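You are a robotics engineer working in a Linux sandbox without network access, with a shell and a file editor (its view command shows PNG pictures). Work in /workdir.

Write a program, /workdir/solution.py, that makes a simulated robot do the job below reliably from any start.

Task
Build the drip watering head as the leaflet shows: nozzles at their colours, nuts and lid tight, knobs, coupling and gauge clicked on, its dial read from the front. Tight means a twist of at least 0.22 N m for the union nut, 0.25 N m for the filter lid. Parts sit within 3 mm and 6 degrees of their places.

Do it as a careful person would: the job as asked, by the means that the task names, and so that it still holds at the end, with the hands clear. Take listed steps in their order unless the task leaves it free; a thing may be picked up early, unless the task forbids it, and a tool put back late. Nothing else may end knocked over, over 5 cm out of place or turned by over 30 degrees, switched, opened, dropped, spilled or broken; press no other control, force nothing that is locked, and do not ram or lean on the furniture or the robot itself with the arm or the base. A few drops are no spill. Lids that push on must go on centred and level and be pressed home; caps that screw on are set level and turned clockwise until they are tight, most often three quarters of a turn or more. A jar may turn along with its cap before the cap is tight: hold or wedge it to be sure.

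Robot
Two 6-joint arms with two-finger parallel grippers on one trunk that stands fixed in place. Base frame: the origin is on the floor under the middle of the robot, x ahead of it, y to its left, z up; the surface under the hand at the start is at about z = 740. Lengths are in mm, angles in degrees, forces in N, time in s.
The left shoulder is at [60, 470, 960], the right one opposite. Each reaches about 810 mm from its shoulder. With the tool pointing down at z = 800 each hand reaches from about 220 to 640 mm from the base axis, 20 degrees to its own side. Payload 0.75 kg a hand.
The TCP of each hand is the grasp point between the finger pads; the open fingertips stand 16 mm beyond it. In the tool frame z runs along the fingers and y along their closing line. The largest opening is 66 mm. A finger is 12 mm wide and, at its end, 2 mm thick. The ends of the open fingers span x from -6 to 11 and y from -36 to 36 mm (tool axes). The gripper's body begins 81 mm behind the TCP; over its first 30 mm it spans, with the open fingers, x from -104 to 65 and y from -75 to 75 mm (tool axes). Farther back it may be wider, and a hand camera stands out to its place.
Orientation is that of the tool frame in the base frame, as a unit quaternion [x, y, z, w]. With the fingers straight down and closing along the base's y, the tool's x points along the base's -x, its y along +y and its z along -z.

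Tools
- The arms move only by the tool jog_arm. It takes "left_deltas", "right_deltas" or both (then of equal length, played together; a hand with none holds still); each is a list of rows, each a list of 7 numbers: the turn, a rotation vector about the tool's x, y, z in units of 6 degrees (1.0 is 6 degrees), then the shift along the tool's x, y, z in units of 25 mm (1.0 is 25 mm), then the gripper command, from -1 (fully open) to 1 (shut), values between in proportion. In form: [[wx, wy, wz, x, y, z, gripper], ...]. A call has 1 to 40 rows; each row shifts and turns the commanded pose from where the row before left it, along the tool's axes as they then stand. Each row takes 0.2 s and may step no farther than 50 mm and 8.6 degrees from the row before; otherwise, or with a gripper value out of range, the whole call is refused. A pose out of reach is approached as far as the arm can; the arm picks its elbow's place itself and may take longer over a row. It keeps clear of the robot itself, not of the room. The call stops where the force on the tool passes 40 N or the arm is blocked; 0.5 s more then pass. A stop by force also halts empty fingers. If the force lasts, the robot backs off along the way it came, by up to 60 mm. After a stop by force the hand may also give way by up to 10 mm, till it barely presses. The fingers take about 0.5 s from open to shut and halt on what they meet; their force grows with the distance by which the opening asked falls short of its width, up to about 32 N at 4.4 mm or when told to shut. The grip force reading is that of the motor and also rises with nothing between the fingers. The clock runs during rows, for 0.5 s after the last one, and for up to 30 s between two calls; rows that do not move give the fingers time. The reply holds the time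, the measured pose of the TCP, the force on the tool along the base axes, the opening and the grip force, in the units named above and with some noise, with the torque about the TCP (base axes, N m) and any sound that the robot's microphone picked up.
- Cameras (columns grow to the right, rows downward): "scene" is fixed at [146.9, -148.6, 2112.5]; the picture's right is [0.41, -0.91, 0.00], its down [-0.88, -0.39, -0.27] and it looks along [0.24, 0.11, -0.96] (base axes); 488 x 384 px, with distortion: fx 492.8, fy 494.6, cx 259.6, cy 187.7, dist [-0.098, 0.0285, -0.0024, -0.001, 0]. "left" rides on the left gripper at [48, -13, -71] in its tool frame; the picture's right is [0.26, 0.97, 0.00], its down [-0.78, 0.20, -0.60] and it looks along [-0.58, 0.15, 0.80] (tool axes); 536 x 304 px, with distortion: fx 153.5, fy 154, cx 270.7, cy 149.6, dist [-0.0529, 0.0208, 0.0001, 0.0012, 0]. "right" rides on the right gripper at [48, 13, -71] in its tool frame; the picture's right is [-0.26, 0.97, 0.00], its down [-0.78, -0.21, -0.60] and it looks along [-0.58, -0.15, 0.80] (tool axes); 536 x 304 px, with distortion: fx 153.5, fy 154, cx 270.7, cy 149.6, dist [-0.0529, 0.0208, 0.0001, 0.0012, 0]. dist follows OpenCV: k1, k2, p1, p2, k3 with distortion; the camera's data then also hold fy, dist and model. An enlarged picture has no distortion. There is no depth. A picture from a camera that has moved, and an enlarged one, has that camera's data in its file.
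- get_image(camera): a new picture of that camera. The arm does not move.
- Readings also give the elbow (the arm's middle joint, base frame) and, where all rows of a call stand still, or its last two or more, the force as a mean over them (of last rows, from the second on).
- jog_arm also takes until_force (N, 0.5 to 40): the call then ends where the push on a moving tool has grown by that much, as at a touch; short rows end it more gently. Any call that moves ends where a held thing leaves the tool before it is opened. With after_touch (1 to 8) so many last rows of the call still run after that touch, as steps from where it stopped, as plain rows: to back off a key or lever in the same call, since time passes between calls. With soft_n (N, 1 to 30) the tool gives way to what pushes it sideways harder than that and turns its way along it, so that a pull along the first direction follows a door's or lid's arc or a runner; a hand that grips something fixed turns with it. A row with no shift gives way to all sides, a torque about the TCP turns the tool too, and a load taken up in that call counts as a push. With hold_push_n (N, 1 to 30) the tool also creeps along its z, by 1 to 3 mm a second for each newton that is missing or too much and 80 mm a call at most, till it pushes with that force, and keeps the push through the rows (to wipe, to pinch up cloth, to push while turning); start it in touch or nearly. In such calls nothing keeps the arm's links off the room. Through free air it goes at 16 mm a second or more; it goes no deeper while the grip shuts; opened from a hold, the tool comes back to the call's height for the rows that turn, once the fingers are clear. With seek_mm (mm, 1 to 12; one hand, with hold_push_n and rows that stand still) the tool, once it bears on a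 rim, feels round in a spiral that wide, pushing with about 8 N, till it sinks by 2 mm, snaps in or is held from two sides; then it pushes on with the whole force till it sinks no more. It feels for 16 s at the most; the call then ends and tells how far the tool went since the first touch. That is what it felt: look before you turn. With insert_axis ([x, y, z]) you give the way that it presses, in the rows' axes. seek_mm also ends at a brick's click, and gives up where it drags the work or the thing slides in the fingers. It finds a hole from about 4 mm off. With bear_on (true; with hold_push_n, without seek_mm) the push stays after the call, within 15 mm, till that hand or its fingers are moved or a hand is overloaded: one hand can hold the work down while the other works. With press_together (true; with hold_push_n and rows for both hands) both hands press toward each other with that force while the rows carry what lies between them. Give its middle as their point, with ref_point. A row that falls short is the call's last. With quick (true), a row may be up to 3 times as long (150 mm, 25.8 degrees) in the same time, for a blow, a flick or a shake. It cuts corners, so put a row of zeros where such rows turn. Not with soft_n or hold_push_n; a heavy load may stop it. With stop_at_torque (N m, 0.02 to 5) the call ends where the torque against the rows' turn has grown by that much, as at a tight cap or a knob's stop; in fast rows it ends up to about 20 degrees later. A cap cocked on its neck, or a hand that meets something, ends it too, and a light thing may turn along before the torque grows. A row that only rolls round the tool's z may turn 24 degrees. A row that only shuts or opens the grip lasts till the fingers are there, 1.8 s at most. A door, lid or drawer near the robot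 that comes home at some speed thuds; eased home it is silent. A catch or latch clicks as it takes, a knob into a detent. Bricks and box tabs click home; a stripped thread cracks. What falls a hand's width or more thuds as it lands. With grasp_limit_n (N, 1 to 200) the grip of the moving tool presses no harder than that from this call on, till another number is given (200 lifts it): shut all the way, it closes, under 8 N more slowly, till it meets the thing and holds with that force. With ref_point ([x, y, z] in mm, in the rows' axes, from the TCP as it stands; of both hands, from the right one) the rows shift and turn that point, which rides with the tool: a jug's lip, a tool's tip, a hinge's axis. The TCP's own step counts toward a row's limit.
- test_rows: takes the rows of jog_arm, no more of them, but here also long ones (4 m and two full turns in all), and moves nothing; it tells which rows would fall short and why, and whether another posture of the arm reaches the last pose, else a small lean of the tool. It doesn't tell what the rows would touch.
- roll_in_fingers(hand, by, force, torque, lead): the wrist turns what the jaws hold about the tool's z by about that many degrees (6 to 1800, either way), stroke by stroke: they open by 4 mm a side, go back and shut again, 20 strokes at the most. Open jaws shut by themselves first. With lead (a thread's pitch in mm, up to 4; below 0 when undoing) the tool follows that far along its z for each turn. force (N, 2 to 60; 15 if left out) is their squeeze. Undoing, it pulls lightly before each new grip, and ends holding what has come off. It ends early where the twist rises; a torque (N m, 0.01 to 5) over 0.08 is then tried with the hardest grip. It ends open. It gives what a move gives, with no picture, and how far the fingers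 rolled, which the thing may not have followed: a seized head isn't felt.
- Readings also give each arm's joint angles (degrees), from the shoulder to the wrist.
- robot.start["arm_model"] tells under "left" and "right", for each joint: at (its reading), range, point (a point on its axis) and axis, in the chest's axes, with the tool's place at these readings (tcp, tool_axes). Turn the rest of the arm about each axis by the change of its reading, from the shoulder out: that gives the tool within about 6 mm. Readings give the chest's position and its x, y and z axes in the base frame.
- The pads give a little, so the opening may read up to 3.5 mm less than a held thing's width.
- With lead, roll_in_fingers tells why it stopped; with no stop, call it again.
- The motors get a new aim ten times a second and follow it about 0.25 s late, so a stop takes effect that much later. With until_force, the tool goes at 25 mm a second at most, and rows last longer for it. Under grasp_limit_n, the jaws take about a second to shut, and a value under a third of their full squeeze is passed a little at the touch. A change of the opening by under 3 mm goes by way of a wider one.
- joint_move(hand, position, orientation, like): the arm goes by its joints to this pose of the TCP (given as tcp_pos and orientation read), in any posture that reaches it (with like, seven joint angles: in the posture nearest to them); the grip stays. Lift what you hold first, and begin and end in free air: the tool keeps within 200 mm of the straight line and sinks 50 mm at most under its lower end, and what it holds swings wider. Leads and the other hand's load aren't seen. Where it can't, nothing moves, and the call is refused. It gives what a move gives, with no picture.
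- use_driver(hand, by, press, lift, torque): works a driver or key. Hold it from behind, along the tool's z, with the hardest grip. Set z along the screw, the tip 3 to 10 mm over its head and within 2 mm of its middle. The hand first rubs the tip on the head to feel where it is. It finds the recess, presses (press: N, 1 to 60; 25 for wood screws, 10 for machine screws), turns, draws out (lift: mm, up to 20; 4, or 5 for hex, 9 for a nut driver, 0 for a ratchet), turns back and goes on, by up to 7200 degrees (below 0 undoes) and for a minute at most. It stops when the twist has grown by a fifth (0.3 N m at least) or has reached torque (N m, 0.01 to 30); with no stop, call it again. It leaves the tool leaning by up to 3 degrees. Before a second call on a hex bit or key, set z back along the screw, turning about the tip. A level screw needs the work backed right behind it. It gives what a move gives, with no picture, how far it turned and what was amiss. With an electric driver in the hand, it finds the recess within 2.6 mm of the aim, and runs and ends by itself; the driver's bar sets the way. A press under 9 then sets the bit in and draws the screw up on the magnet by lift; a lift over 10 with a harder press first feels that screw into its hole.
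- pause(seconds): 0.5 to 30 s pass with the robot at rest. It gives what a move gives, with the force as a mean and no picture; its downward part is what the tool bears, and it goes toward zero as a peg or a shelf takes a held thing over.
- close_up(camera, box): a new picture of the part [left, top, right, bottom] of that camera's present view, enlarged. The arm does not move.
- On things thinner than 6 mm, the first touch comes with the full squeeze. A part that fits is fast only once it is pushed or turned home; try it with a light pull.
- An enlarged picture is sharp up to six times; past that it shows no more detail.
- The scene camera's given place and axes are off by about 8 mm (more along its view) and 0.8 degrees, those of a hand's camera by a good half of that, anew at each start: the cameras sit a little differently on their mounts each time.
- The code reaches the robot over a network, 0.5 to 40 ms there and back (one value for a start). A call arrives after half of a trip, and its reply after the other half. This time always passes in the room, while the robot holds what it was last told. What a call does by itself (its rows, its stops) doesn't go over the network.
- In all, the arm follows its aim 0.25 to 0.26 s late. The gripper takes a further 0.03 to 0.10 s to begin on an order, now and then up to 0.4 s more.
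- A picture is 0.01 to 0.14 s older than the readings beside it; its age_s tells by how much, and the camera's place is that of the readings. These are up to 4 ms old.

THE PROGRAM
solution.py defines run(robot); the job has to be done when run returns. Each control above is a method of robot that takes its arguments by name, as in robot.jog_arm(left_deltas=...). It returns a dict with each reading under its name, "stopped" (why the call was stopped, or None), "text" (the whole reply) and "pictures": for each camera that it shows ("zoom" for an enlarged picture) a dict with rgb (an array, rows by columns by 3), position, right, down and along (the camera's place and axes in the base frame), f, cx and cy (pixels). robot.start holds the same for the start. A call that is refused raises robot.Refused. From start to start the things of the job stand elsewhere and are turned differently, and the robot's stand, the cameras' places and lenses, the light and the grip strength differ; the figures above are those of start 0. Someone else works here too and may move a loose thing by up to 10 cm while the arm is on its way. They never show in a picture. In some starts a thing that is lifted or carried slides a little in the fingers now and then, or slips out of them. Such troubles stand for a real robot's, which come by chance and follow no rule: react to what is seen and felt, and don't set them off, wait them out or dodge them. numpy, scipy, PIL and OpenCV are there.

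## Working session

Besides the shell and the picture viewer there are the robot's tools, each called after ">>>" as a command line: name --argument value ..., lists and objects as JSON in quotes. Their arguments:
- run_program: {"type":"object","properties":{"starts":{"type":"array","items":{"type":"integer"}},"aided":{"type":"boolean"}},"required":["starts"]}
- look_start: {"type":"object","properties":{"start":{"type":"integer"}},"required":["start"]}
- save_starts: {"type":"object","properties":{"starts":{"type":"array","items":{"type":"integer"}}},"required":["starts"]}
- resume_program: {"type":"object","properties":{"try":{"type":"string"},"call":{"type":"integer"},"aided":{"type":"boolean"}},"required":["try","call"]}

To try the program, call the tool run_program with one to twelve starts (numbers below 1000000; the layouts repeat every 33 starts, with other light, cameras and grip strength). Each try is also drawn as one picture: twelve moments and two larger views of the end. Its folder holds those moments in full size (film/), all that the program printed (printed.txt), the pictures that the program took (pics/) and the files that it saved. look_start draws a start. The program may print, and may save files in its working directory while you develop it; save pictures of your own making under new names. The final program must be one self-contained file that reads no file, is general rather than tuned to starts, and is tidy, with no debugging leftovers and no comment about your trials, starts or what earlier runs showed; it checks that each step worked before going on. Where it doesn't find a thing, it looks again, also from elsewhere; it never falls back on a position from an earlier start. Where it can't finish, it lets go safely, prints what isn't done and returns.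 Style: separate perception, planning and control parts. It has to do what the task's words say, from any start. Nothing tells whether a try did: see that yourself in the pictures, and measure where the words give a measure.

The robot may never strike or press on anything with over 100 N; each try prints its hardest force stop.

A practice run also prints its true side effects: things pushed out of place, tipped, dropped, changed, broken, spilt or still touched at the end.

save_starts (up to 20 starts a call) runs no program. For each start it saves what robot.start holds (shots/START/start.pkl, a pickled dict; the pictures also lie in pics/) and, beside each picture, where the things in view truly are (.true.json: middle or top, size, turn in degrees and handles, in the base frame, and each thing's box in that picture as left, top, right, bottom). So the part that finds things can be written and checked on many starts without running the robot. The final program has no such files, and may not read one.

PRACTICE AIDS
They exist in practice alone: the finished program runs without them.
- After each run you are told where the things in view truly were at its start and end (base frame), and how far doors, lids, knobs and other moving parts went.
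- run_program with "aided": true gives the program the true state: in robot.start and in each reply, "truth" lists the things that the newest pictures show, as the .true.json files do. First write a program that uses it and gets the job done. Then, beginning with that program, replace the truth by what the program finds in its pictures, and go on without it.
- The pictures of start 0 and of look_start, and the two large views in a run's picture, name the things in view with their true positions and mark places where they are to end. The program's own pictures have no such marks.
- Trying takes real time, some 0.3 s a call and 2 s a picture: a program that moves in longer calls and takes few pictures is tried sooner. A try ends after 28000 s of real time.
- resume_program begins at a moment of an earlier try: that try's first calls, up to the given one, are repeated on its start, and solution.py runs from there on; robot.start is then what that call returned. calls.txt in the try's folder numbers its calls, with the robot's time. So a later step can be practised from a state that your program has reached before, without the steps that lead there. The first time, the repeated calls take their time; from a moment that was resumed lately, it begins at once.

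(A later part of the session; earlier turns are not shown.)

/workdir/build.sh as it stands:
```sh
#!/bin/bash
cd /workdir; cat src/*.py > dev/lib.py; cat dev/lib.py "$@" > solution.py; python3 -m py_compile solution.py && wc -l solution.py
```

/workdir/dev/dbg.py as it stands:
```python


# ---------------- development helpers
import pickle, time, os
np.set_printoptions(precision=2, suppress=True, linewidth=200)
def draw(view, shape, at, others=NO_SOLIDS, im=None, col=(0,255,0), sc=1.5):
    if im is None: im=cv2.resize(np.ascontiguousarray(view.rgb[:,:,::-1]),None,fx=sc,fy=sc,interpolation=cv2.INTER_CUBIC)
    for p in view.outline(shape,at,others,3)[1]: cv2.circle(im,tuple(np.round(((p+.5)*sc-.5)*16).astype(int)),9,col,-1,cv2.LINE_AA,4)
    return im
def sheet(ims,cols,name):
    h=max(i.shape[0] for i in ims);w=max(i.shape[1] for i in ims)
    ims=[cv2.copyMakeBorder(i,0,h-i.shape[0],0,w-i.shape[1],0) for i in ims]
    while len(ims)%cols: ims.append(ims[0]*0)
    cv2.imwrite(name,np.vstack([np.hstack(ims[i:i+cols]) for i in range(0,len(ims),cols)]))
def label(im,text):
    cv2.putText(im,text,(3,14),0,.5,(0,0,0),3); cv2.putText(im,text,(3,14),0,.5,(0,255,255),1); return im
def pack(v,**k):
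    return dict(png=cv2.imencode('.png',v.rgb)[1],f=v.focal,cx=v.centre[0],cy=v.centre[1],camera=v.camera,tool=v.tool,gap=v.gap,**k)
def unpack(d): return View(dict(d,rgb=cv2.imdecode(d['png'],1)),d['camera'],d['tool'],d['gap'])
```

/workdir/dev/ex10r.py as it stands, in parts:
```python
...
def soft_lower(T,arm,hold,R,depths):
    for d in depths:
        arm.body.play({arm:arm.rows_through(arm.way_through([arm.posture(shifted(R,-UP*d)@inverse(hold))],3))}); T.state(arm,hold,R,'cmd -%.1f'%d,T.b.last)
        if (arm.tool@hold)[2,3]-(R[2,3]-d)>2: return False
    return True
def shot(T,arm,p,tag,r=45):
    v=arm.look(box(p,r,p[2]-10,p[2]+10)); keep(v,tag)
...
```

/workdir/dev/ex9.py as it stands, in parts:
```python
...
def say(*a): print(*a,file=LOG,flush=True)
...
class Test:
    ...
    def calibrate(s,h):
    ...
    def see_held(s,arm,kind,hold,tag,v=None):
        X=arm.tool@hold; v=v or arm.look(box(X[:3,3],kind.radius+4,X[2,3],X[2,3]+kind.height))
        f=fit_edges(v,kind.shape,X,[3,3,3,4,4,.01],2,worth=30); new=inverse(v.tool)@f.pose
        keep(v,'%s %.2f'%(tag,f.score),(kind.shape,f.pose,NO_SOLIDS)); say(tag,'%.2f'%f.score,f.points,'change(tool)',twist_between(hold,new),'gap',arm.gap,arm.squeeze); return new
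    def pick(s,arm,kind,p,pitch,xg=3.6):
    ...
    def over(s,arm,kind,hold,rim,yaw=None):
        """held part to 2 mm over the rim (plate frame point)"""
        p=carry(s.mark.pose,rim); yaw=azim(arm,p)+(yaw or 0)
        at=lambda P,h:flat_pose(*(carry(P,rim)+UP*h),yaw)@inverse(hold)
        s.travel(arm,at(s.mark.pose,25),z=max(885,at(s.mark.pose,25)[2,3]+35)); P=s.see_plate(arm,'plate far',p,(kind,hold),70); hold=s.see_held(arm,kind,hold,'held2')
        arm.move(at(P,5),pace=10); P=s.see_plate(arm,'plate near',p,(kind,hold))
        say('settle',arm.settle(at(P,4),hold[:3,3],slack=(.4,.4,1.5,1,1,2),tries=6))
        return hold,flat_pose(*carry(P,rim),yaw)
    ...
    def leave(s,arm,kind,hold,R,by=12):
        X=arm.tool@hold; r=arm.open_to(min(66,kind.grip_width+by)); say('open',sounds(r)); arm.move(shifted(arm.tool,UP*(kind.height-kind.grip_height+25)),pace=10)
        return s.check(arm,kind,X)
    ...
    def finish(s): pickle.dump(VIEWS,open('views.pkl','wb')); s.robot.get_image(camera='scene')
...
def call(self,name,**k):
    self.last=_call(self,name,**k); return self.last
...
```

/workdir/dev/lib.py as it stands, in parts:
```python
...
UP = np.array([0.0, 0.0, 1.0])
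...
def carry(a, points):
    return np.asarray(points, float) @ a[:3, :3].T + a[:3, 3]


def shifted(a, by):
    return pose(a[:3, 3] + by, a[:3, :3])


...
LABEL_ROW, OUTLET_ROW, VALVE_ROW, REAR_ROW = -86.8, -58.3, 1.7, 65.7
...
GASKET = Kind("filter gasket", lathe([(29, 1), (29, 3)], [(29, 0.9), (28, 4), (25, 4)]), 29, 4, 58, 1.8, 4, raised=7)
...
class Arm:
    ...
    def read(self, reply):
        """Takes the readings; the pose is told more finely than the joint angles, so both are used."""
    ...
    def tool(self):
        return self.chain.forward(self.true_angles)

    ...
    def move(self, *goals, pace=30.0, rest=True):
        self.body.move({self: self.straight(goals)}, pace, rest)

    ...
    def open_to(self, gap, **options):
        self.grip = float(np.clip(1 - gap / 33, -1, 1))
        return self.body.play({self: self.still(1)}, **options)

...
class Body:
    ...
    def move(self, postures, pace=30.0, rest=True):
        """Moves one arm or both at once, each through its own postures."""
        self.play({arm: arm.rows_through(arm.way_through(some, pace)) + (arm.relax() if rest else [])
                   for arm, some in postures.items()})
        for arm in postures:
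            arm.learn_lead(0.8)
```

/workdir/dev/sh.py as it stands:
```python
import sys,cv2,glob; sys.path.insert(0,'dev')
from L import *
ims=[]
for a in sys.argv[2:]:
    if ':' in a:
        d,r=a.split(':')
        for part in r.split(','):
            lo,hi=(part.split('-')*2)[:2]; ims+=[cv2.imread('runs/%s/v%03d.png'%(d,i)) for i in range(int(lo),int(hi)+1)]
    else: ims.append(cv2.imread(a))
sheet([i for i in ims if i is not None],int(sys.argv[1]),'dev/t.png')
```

>>> run_program --starts '[25,44]' --aided true

```text
start 25: the program ran to its end; ended at 98 s after 100 calls; force stops 0; side effects: none; picture: runs/023_start25/film.png
truly, at the start (base frame, mm): manifold plate middle [363.0, 45.0, 779.0], turned 98.0 degrees; rubber seal middle [440.0, 400.0, 757.0], turned -90.0 degrees; red nozzle middle [522.0, 347.0, 771.0], turned -162.0 degrees; rubber seal middle [440.0, 330.0, 757.0], turned -90.0 degrees; blue nozzle middle [521.0, 278.0, 771.0], turned 134.0 degrees; rubber seal middle [440.0, 260.0, 757.0], turned -90.0 degrees; yellow nozzle middle [505.0, 400.0, 771.0], turned -90.0 degrees; filter screen middle [643.0, -281.0, 772.0], turned 87.0 degrees; filter gasket middle [455.0, -260.0, 757.0], turned -90.0 degrees; union nut middle [591.0, 391.0, 756.0], turned 80.0 degrees; valve knob middle [643.0, 400.0, 758.0], turned -90.0 degrees; union nut middle [575.0, 330.0, 756.0], turned -90.0 degrees; valve knob middle [657.0, 332.0, 758.0], turned -40.0 degrees; union nut middle [575.0, 255.0, 756.0], turned -90.0 degrees; valve knob middle [643.0, 260.0, 758.0], turned -90.0 degrees; filter lid middle [545.0, -170.0, 763.0], turned -90.0 degrees
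truly, at the end (base frame, mm): manifold plate middle [363.0, 45.0, 779.0], turned 98.0 degrees; rubber seal middle [440.0, 400.0, 757.0], turned -90.0 degrees; red nozzle middle [522.0, 347.0, 771.0], turned -162.0 degrees; rubber seal middle [440.0, 330.0, 757.0], turned -90.0 degrees; blue nozzle middle [521.0, 278.0, 771.0], turned 134.0 degrees; rubber seal middle [440.0, 260.0, 757.0], turned -90.0 degrees; yellow nozzle middle [505.0, 400.0, 771.0], turned -90.0 degrees; filter screen middle [643.0, -281.0, 772.0], turned 87.0 degrees; filter gasket middle [454.0, -259.0, 757.0], turned -81.0 degrees; union nut middle [591.0, 391.0, 756.0], turned 80.0 degrees; valve knob middle [643.0, 400.0, 758.0], turned -90.0 degrees; union nut middle [575.0, 330.0, 756.0], turned -90.0 degrees; valve knob middle [657.0, 332.0, 758.0], turned -40.0 degrees; union nut middle [575.0, 255.0, 756.0], turned -90.0 degrees; valve knob middle [643.0, 260.0, 758.0], turned -90.0 degrees; filter lid middle [545.0, -170.0, 763.0], turned -90.0 degrees

start 44: the program ran to its end; ended at 78 s after 75 calls; force stops 0; side effects: none; picture: runs/023_start44/film.png
truly, at the start (base frame, mm): manifold plate middle [394.0, 100.0, 779.0], turned -94.0 degrees; rubber seal middle [440.0, 455.0, 757.0], turned -91.0 degrees; red nozzle middle [504.0, 385.0, 771.0], turned -91.0 degrees; rubber seal middle [439.0, 385.0, 757.0], turned -91.0 degrees; blue nozzle middle [503.0, 315.0, 771.0], turned -91.0 degrees; rubber seal middle [439.0, 315.0, 757.0], turned -91.0 degrees; yellow nozzle middle [505.0, 455.0, 771.0], turned -91.0 degrees; filter gasket middle [430.0, -209.0, 757.0], turned -87.0 degrees; union nut middle [575.0, 459.0, 756.0], turned -91.0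 degrees; valve knob middle [643.0, 453.0, 758.0], turned -91.0 degrees; union nut middle [574.0, 384.0, 756.0], turned -91.0 degrees; valve knob middle [649.0, 395.0, 758.0], turned -117.0 degrees; union nut middle [573.0, 309.0, 756.0], turned -91.0 degrees; valve knob middle [659.0, 308.0, 758.0], turned 141.0 degrees; filter lid middle [514.0, -114.0, 763.0], turned -87.0 degrees; hose coupling middle [520.0, -209.0, 774.0], turned -87.0 degrees
truly, at the end (base frame, mm): manifold plate middle [394.0, 100.0, 779.0], turned -94.0 degrees; rubber seal middle [440.0, 455.0, 757.0], turned -91.0 degrees; red nozzle middle [504.0, 385.0, 771.0], turned -91.0 degrees; rubber seal middle [439.0, 385.0, 757.0], turned -91.0 degrees; blue nozzle middle [503.0, 315.0, 771.0], turned -91.0 degrees; rubber seal middle [439.0, 315.0, 757.0], turned -91.0 degrees; yellow nozzle middle [505.0, 455.0, 771.0], turned -91.0 degrees; filter screen middle [599.0, 183.0, 764.0], turned 169.0 degrees; filter gasket middle [432.0, -222.0, 757.0], turned -115.0 degrees; union nut middle [575.0, 459.0, 756.0], turned -91.0 degrees; valve knob middle [643.0, 453.0, 758.0], turned -91.0 degrees; union nut middle [574.0, 384.0, 756.0], turned -91.0 degrees; valve knob middle [649.0, 395.0, 758.0], turned -117.0 degrees; union nut middle [573.0, 309.0, 756.0], turned -91.0 degrees; valve knob middle [659.0, 308.0, 758.0], turned 141.0 degrees; filter lid middle [515.0, -115.0, 763.0], turned -86.0 degrees
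```

```bash
cd /workdir; for s in 25 44; do tail -n +5 runs/023_start$s/log.txt | grep -vE "^(near|at|settle|sink|filter)" | cut -c1-150 | sed 's/  */ /g'; ls runs/023_start$s/v*.png | wc -l; done; python3 dev/sh.py 4 023_start25:3-14
```

```text
=== pick filter gasket [ 455. -260. 755.] pitch 0
true miss [ 0.53 -0.16 -0.34 -0.1 -0.32 -0. ]
stopped in row 3 (right hand): the held thing left the tool; the commanded pose is now the measured one 47.6 0.2
([453.0, -260.0, 757.0], -87.0, 5)
=== pick filter gasket [ 453. -260. 755.] pitch 0
true miss [ 1.08 1.45 0.52 -0.02 -0.46 0.08]
closed 56.9 1.5 [] [ 0.44 1.58 -8.79 -0.11 -0.2 0.03]
57.7 5.3
stopped in row 4 (right hand): the held thing left the tool; the commanded pose is now the measured one 47.2 0.0
([453.0, -261.0, 757.0], -86.0, 5)
=== pick filter gasket [ 453. -261. 755.] pitch 0
true miss [ 1.15 -0.21 0.75 0.04 0.1 -0.16]
closed 55.8 9.8 [] [ 1.49 0.56 -7.82 0.24 0.07 0.09]
56.9 9.2
stopped in row 5 (right hand): the held thing left the tool; the commanded pose is now the measured one 46.4 0.1
([453.0, -260.0, 757.0], -82.0, 0)
=== pick filter gasket [ 453. -260. 755.] pitch 0
true miss [ 1.96 0.03 -2.5 0.35 -0.16 -0.32]
closed 56.9 3.8 [] [ 3.28 0.72 -10. 0.49 -0.41 -0.29]
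56.9 3.5
stopped in row 4 (right hand): the held thing left the tool; the commanded pose is now the measured one 46.8 0.0
([454.0, -259.0, 757.0], -81.0, 0)
27
=== pick filter gasket [ 430. -209. 755.] pitch 0
true miss [-1.05 -0.07 -0.1 0.06 0.26 0.13]
stopped in row 3 (right hand): the held thing left the tool; the commanded pose is now the measured one 47.1 0.0
([430.0, -209.0, 757.0], -91.0, 0)
=== pick filter gasket [ 430. -209. 755.] pitch 0
true miss [ 0.38 1.23 0.46 0.09 -0.43 0.18]
stopped in row 3 (right hand): the held thing left the tool; the commanded pose is now the measured one 41.9 0.1
([429.0, -218.0, 757.0], -104.0, 14)
=== pick filter gasket [ 429. -218. 755.] pitch 0
true miss [ 0.26 -0.17 1.54 0.16 -0.17 -0.17]
closed 56.7 2.3 [] [ 0.8 -3.8 -3.36 -0.27 -0.02 -0.64]
56.7 2.2
stopped in row 3 (right hand): the held thing left the tool; the commanded pose is now the measured one 45.6 0.1
([432.0, -222.0, 757.0], -115.0, 15)
19
```

View /workdir/dev/t.png

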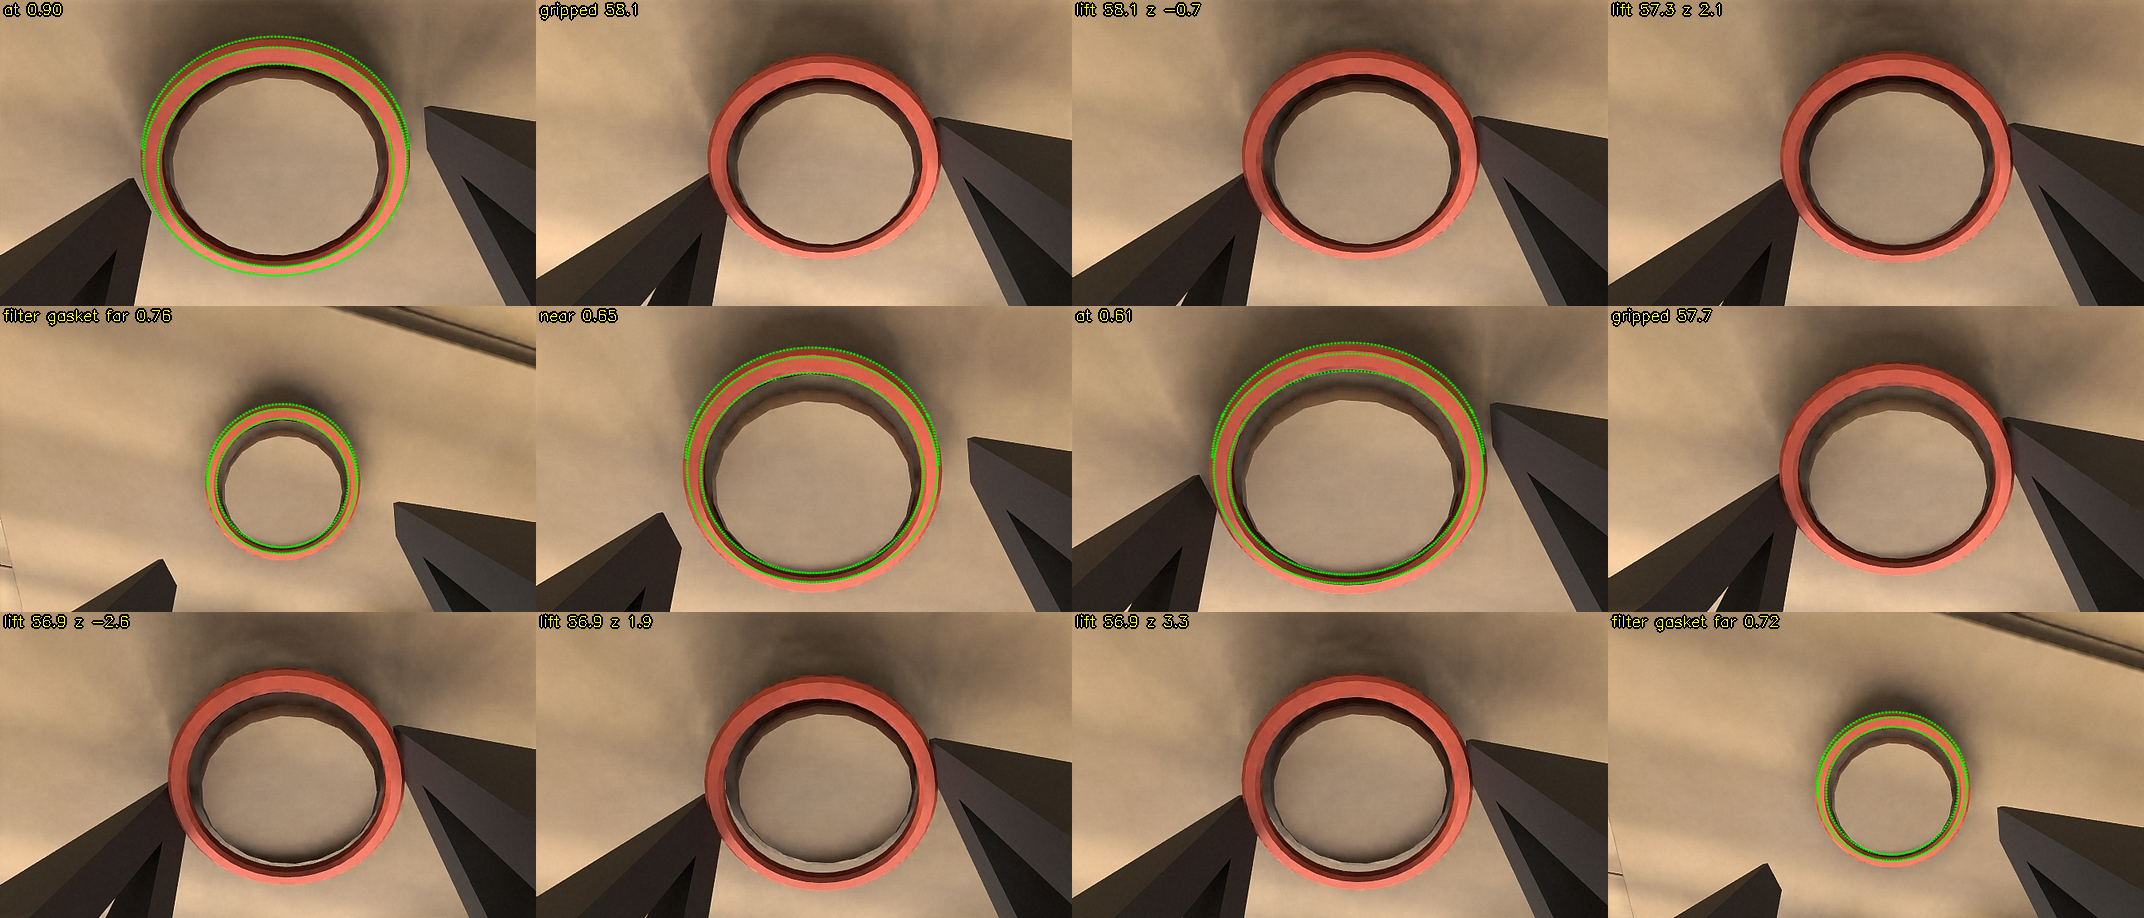

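```bash
cd /workdir; cat > dev/ex12r.py <<'E'
exec(open('/workdir/dev/ex10r.py').read().split('def screw2')[0])
exec('def soft_lower'+open('/workdir/dev/ex10r.py').read().split('def soft_lower')[1].split('def run')[0])
def run(robot):
    T=Test(robot); n=int(os.getcwd().split('start')[-1]); var=n//33
    def tr():
        t=[x for x in robot.get_image(camera='right')['truth'] if x['name']=='filter gasket']; return t and (t[0]['centre'],t[0]['size'],t[0]['tilt'],t[0]['foot_top_z'])
    try:
        T.hand='right'; arm=T.b.arms['right']; T.calibrate('right'); kind=GASKET; p=np.r_[T.tr('filter gasket')[0]['centre'][:2],755]
        old=arm.open_to
        def snap(t): X=carry(arm.tool,(3.6,0,12)); shot(T,arm,X,'%s %.1f'%(t,arm.gap),36); say(t,'gap',arm.gap,arm.squeeze,'z %.1f'%(arm.tool[2,3]-16-755),tr())
        def opened(g,**k):
            if g: return old(g,**k)
            r=old(ask,grasp_limit_n=200); T.b.call('pause',seconds=.5); snap('gripped')
            for i in range(3): arm.move(shifted(arm.tool,UP*4),pace=3,rest=False); snap('lift')
            return r
        arm.open_to=opened; kind.grip_height=-4.5
        for ask in (57.6,57.1,56.5,55.5,54)if var==0 else(0,52,56):
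            say('ASK',ask)
            try:
                hold=T.pick(arm,kind,p,0); t=tr()
                if t and t[0][2]>770:
                    hold,R=T.over(arm,kind,hold,(0,REAR_ROW,78.4),0); soft_lower(T,arm,hold,R,(-1,1,3,6,9,11)); T.see_held(arm,kind,hold,'slip'); T.leave(arm,kind,hold,R); say(tr()); break
            except Trouble as t: say(t,arm.gap,arm.squeeze); snap('lost')
            arm.open_to(66); t=tr(); say(t); p=np.r_[t[0][:2],755]; arm.move(shifted(arm.tool,UP*25))
    finally: T.finish()
E
./build.sh dev/dbg.py dev/ex9.py dev/ex12r.py
```

```text
985 solution.py
```

>>> run_program --starts '[25,58]' --aided true

```text
start 25: the program ran to its end; ended at 95 s after 112 calls; force stops 0; side effects: none; picture: runs/024_start25/film.png
truly, at the start (base frame, mm): manifold plate middle [363.0, 45.0, 779.0], turned 98.0 degrees; rubber seal middle [440.0, 400.0, 757.0], turned -90.0 degrees; red nozzle middle [522.0, 347.0, 771.0], turned -162.0 degrees; rubber seal middle [440.0, 330.0, 757.0], turned -90.0 degrees; blue nozzle middle [521.0, 278.0, 771.0], turned 134.0 degrees; rubber seal middle [440.0, 260.0, 757.0], turned -90.0 degrees; yellow nozzle middle [505.0, 400.0, 771.0], turned -90.0 degrees; filter screen middle [643.0, -281.0, 772.0], turned 87.0 degrees; filter gasket middle [455.0, -260.0, 757.0], turned -90.0 degrees; union nut middle [591.0, 391.0, 756.0], turned 80.0 degrees; valve knob middle [643.0, 400.0, 758.0], turned -90.0 degrees; union nut middle [575.0, 330.0, 756.0], turned -90.0 degrees; valve knob middle [657.0, 332.0, 758.0], turned -40.0 degrees; union nut middle [575.0, 255.0, 756.0], turned -90.0 degrees; valve knob middle [643.0, 260.0, 758.0], turned -90.0 degrees; filter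 lid middle [545.0, -170.0, 763.0], turned -90.0 degrees
truly, at the end (base frame, mm): manifold plate middle [363.0, 45.0, 779.0], turned 98.0 degrees; rubber seal middle [440.0, 400.0, 757.0], turned -90.0 degrees; red nozzle middle [522.0, 347.0, 771.0], turned -162.0 degrees; rubber seal middle [440.0, 330.0, 757.0], turned -90.0 degrees; blue nozzle middle [521.0, 278.0, 771.0], turned 134.0 degrees; rubber seal middle [440.0, 260.0, 757.0], turned -90.0 degrees; yellow nozzle middle [505.0, 400.0, 771.0], turned -90.0 degrees; filter screen middle [643.0, -281.0, 772.0], turned 87.0 degrees; filter gasket middle [455.0, -260.0, 757.0], turned -87.0 degrees; union nut middle [591.0, 391.0, 756.0], turned 80.0 degrees; valve knob middle [643.0, 400.0, 758.0], turned -90.0 degrees; union nut middle [575.0, 330.0, 756.0], turned -90.0 degrees; valve knob middle [657.0, 332.0, 758.0], turned -40.0 degrees; union nut middle [575.0, 255.0, 756.0], turned -90.0 degrees; valve knob middle [643.0, 260.0, 758.0], turned -90.0 degrees; filter lid middle [545.0, -170.0, 763.0], turned -90.0 degrees

start 58: the program ran to its end; ended at 98 s after 115 calls; force stops 0; side effects: none; picture: runs/024_start58/film.png
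truly, at the start (base frame, mm): manifold plate middle [363.0, 45.0, 779.0], turned 98.0 degrees; rubber seal middle [440.0, 400.0, 757.0], turned -90.0 degrees; red nozzle middle [522.0, 347.0, 771.0], turned -162.0 degrees; rubber seal middle [440.0, 330.0, 757.0], turned -90.0 degrees; blue nozzle middle [521.0, 278.0, 771.0], turned 134.0 degrees; rubber seal middle [440.0, 260.0, 757.0], turned -90.0 degrees; yellow nozzle middle [505.0, 400.0, 771.0], turned -90.0 degrees; filter screen middle [643.0, -281.0, 772.0], turned 87.0 degrees; filter gasket middle [455.0, -260.0, 757.0], turned -90.0 degrees; union nut middle [591.0, 391.0, 756.0], turned 80.0 degrees; valve knob middle [643.0, 400.0, 758.0], turned -90.0 degrees; union nut middle [575.0, 330.0, 756.0], turned -90.0 degrees; valve knob middle [657.0, 332.0, 758.0], turned -40.0 degrees; union nut middle [575.0, 255.0, 756.0], turned -90.0 degrees; valve knob middle [643.0, 260.0, 758.0], turned -90.0 degrees; filter lid middle [545.0, -170.0, 763.0], turned -90.0 degrees
truly, at the end (base frame, mm): manifold plate middle [363.0, 45.0, 779.0], turned 98.0 degrees; rubber seal middle [440.0, 400.0, 757.0], turned -90.0 degrees; red nozzle middle [522.0, 347.0, 771.0], turned -162.0 degrees; rubber seal middle [440.0, 330.0, 757.0], turned -90.0 degrees; blue nozzle middle [521.0, 278.0, 771.0], turned 134.0 degrees; rubber seal middle [440.0, 260.0, 757.0], turned -90.0 degrees; yellow nozzle middle [505.0, 400.0, 771.0], turned -90.0 degrees; filter screen middle [639.0, -283.0, 772.0], turned 88.0 degrees; filter gasket middle [442.0, -237.0, 757.0], turned -58.0 degrees; union nut middle [591.0, 391.0, 756.0], turned 80.0 degrees; valve knob middle [643.0, 400.0, 758.0], turned -90.0 degrees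; union nut middle [575.0, 330.0, 756.0], turned -90.0 degrees; valve knob middle [657.0, 332.0, 758.0], turned -40.0 degrees; union nut middle [575.0, 255.0, 756.0], turned -90.0 degrees; valve knob middle [643.0, 260.0, 758.0], turned -90.0 degrees; filter lid middle [543.0, -174.0, 763.0], turned -90.0 degrees
```

```bash
cd /workdir; for s in 25 58; do tail -n +5 runs/024_start$s/log.txt | grep -vE "^(near|at|settle|sink|filter|===|[0-9])" | cut -c1-150 | sed 's/  */ /g; s/\.0\b//g'; ls runs/024_start$s/v*.png | wc -l; done
```

```text
ASK 57.6
true miss [ 1.56 1.33 1.62 0.29 -0.45 0.09]
stopped in row 1 (right hand): the held thing left the tool; the commanded pose is now the measured one 65.9 0.1
lost gap 65.9 0.1 z -6.2 ([455, -260, 757], [58, 58, 4], 0, [755, 760])
([455, -260, 757], [58, 58, 4], 0, [755, 759])
ASK 57.1
true miss [-0.21 0.43 -0.5 -0.02 0.14 0.02]
gripped gap 58.1 3.7 z -4.5 ([455, -260, 758], [58, 58, 4], 0, [756, 761])
lift gap 57.7 2.3 z -0.8 ([453, -261, 759], [58, 58, 4], 2, [756, 763])
lift gap 56.9 0.3 z 3.9 ([454, -261, 757], [58, 58, 4], 0, [755, 760])
stopped in row 1 (right hand): the held thing left the tool; the commanded pose is now the measured one 56.9 0.1
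lost gap 56.9 0.1 z 4.3 ([454, -260, 757], [58, 58, 4], 1, [754, 760])
([454, -260, 757], [58, 58, 4], 1, [754, 760])
ASK 56.5
true miss [-0.13 -0.79 -0.77 0.14 -0.05 -0.01]
gripped gap 57.7 6.1 z -4.3 ([453, -260, 758], [58, 58, 4], 3, [754, 762])
stopped in row 4 (right hand): the held thing left the tool; the commanded pose is now the measured one 56.9 3.6
lost gap 56.9 3.6 z 0 ([453, -261, 760], [58, 58, 4], 3, [755, 764])
([453, -261, 757], [58, 58, 4], 4, [752, 763])
ASK 55.5
true miss [ 0.87 -0.07 1.68 0.26 -0.2 -0.2 ]
gripped gap 57.3 9.5 z -8.2 ([453, -261, 757], [58, 58, 4], 4, [752, 763])
stopped in row 4 (right hand): the held thing left the tool; the commanded pose is now the measured one 56.6 6.3
lost gap 56.6 6.3 z -2.6 ([455, -260, 760], [58, 58, 4], 4, [755, 766])
([455, -260, 757], [58, 58, 4], 0, [755, 759])
ASK 54
true miss [-1.65 0.01 -0.03 -0.29 0.35 0.05]
gripped gap 57.3 16 z -4.9 ([454, -260, 758], [58, 58, 4], 0, [756, 761])
stopped in row 4 (right hand): the held thing left the tool; the commanded pose is now the measured one 52.6 1.2
lost gap 52.6 1.2 z -0.4 ([454, -260, 759], [58, 58, 4], 0, [757, 762])
([455, -260, 757], [58, 58, 4], 0, [755, 759])
26
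ASK 0
true miss [-0.48 0.31 -0.23 -0.11 0.16 -0.08]
gripped gap 57.3 30.8 z -4.3 ([455, -261, 758], [58, 58, 4], 0, [755, 760])
lift gap 51.3 29.1 z -1.8 ([455, -261, 760], [58, 58, 4], 2, [757, 763])
lift gap 46 30.6 z -0.2 ([455, -261, 762], [58, 58, 4], 0, [759, 764])
lift gap 46 30.2 z 3.8 ([456, -262, 766], [58, 58, 4], 1, [763, 769])
closed 46 30.2 [] [ 1.02 2.77 -8.01 -0.05 -0.44 1.91]
held 0.54 243 change(tool) [-5.47 -1.18 12.74 -5.06 -6.34 -0.08] gap 46 29.7
stopped in row 6 (right hand): the held thing left the tool; the commanded pose is now the measured one 0 21.5
lost gap 0 21.5 z 117 ([466, -260, 758], [58, 58, 4], 16, [746, 769])
([465, -260, 757], [58, 58, 4], 15, [746, 769])
ASK 52
true miss [ 0.46 0.1 -0.81 -0.01 0.01 -0.09]
gripped gap 54.7 12.2 z -8.4 ([465, -260, 759], [58, 58, 4], 15, [749, 769])
lift gap 52.7 5.5 z -6 ([464, -260, 761], [58, 58, 4], 16, [750, 771])
stopped in row 4 (right hand): the held thing left the tool; the commanded pose is now the measured one 55.7 0.6
lost gap 55.7 0.6 z -3 ([462, -261, 758], [58, 58, 4], 17, [747, 769])
([463, -261, 757], [58, 58, 4], 15, [747, 768])
ASK 56
true miss [-1. -0.07 -0.51 0.12 0.08 -1.01]
gripped gap 56.1 2.4 z -8.4 ([460, -261, 760], [58, 58, 4], 17, [748, 772])
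lift gap 55.9 1.1 z -5.5 ([460, -260, 762], [58, 58, 4], 17, [750, 775])
lift gap 55.7 1.3 z -2.6 ([459, -259, 764], [58, 58, 4], 17, [752, 777])
lift gap 55.7 0.7 z 1.6 ([460, -259, 768], [58, 58, 4], 17, [756, 781])
closed 55.7 0.7 [] [ 0.36 -2.88 -10.61 -0.18 -0.09 -0.52]
held 0.51 321 change(tool) [-2.2 0.55 1.18 -2.18 7.37 0.05] gap 55.7 1
plate far 0.79 485 [-1.07 0.42 -0.44] [-0.05 -0.06 -0.16]
held2 0.25 338 change(tool) [ 0.2 1.16 3.63 4.53 -4.13 -0.32] gap 55.4 0.1
plate near 0.70 348 [-0.7 -0.2 -0.59] [-0.13 -0.18 -0.01]
cmd --1 part-rim [ 0.18 0.46 -0.3 ] tilt 0.2 F [-2.6 -3.7 2.2] gap 55.4 0 []
cmd -1 part-rim [ 0.37 -0.22 -2.98] tilt 0.1 F [2. 2.7 3.1] gap 55.4 0 []
cmd -3 part-rim [ 0.25 0.11 -3.74] tilt 0.3 F [ 8.4 18.9 -3.6] gap 55.4 0 []
cmd -6 part-rim [ 0.35 -1.24 -7.89] tilt 0.2 F [ -8. -14.5 1.4] gap 55.4 0 []
cmd -9 part-rim [ 0.59 -1.07 -10.73] tilt 0.4 F [ -7.4 -13. 2.3] gap 55.4 0 []
cmd -11 part-rim [ -0.29 -0.03 -11.63] tilt 0.2 F [ 6.2 11.3 -4. ] gap 55.4 0 []
slip 0.61 320 change(tool) [ -0.44 0.4 0.99 5.81 -10.86 -0.71] gap 55.4 0.2
open []
after 0.77 571 [-0.09 -0.19 0.32] [-0.12 0.28 0.11]
PLACED filter gasket 0.51 [ 1.54 66.21 63.65] tilt 15.1
([442, -237, 757], [58, 58, 4], 14, [746, 767])
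29
```

```bash
cd /workdir; python3 dev/sh.py 4 024_start58:3-9,13,20,23,25-29
```

```text
(no output)
```

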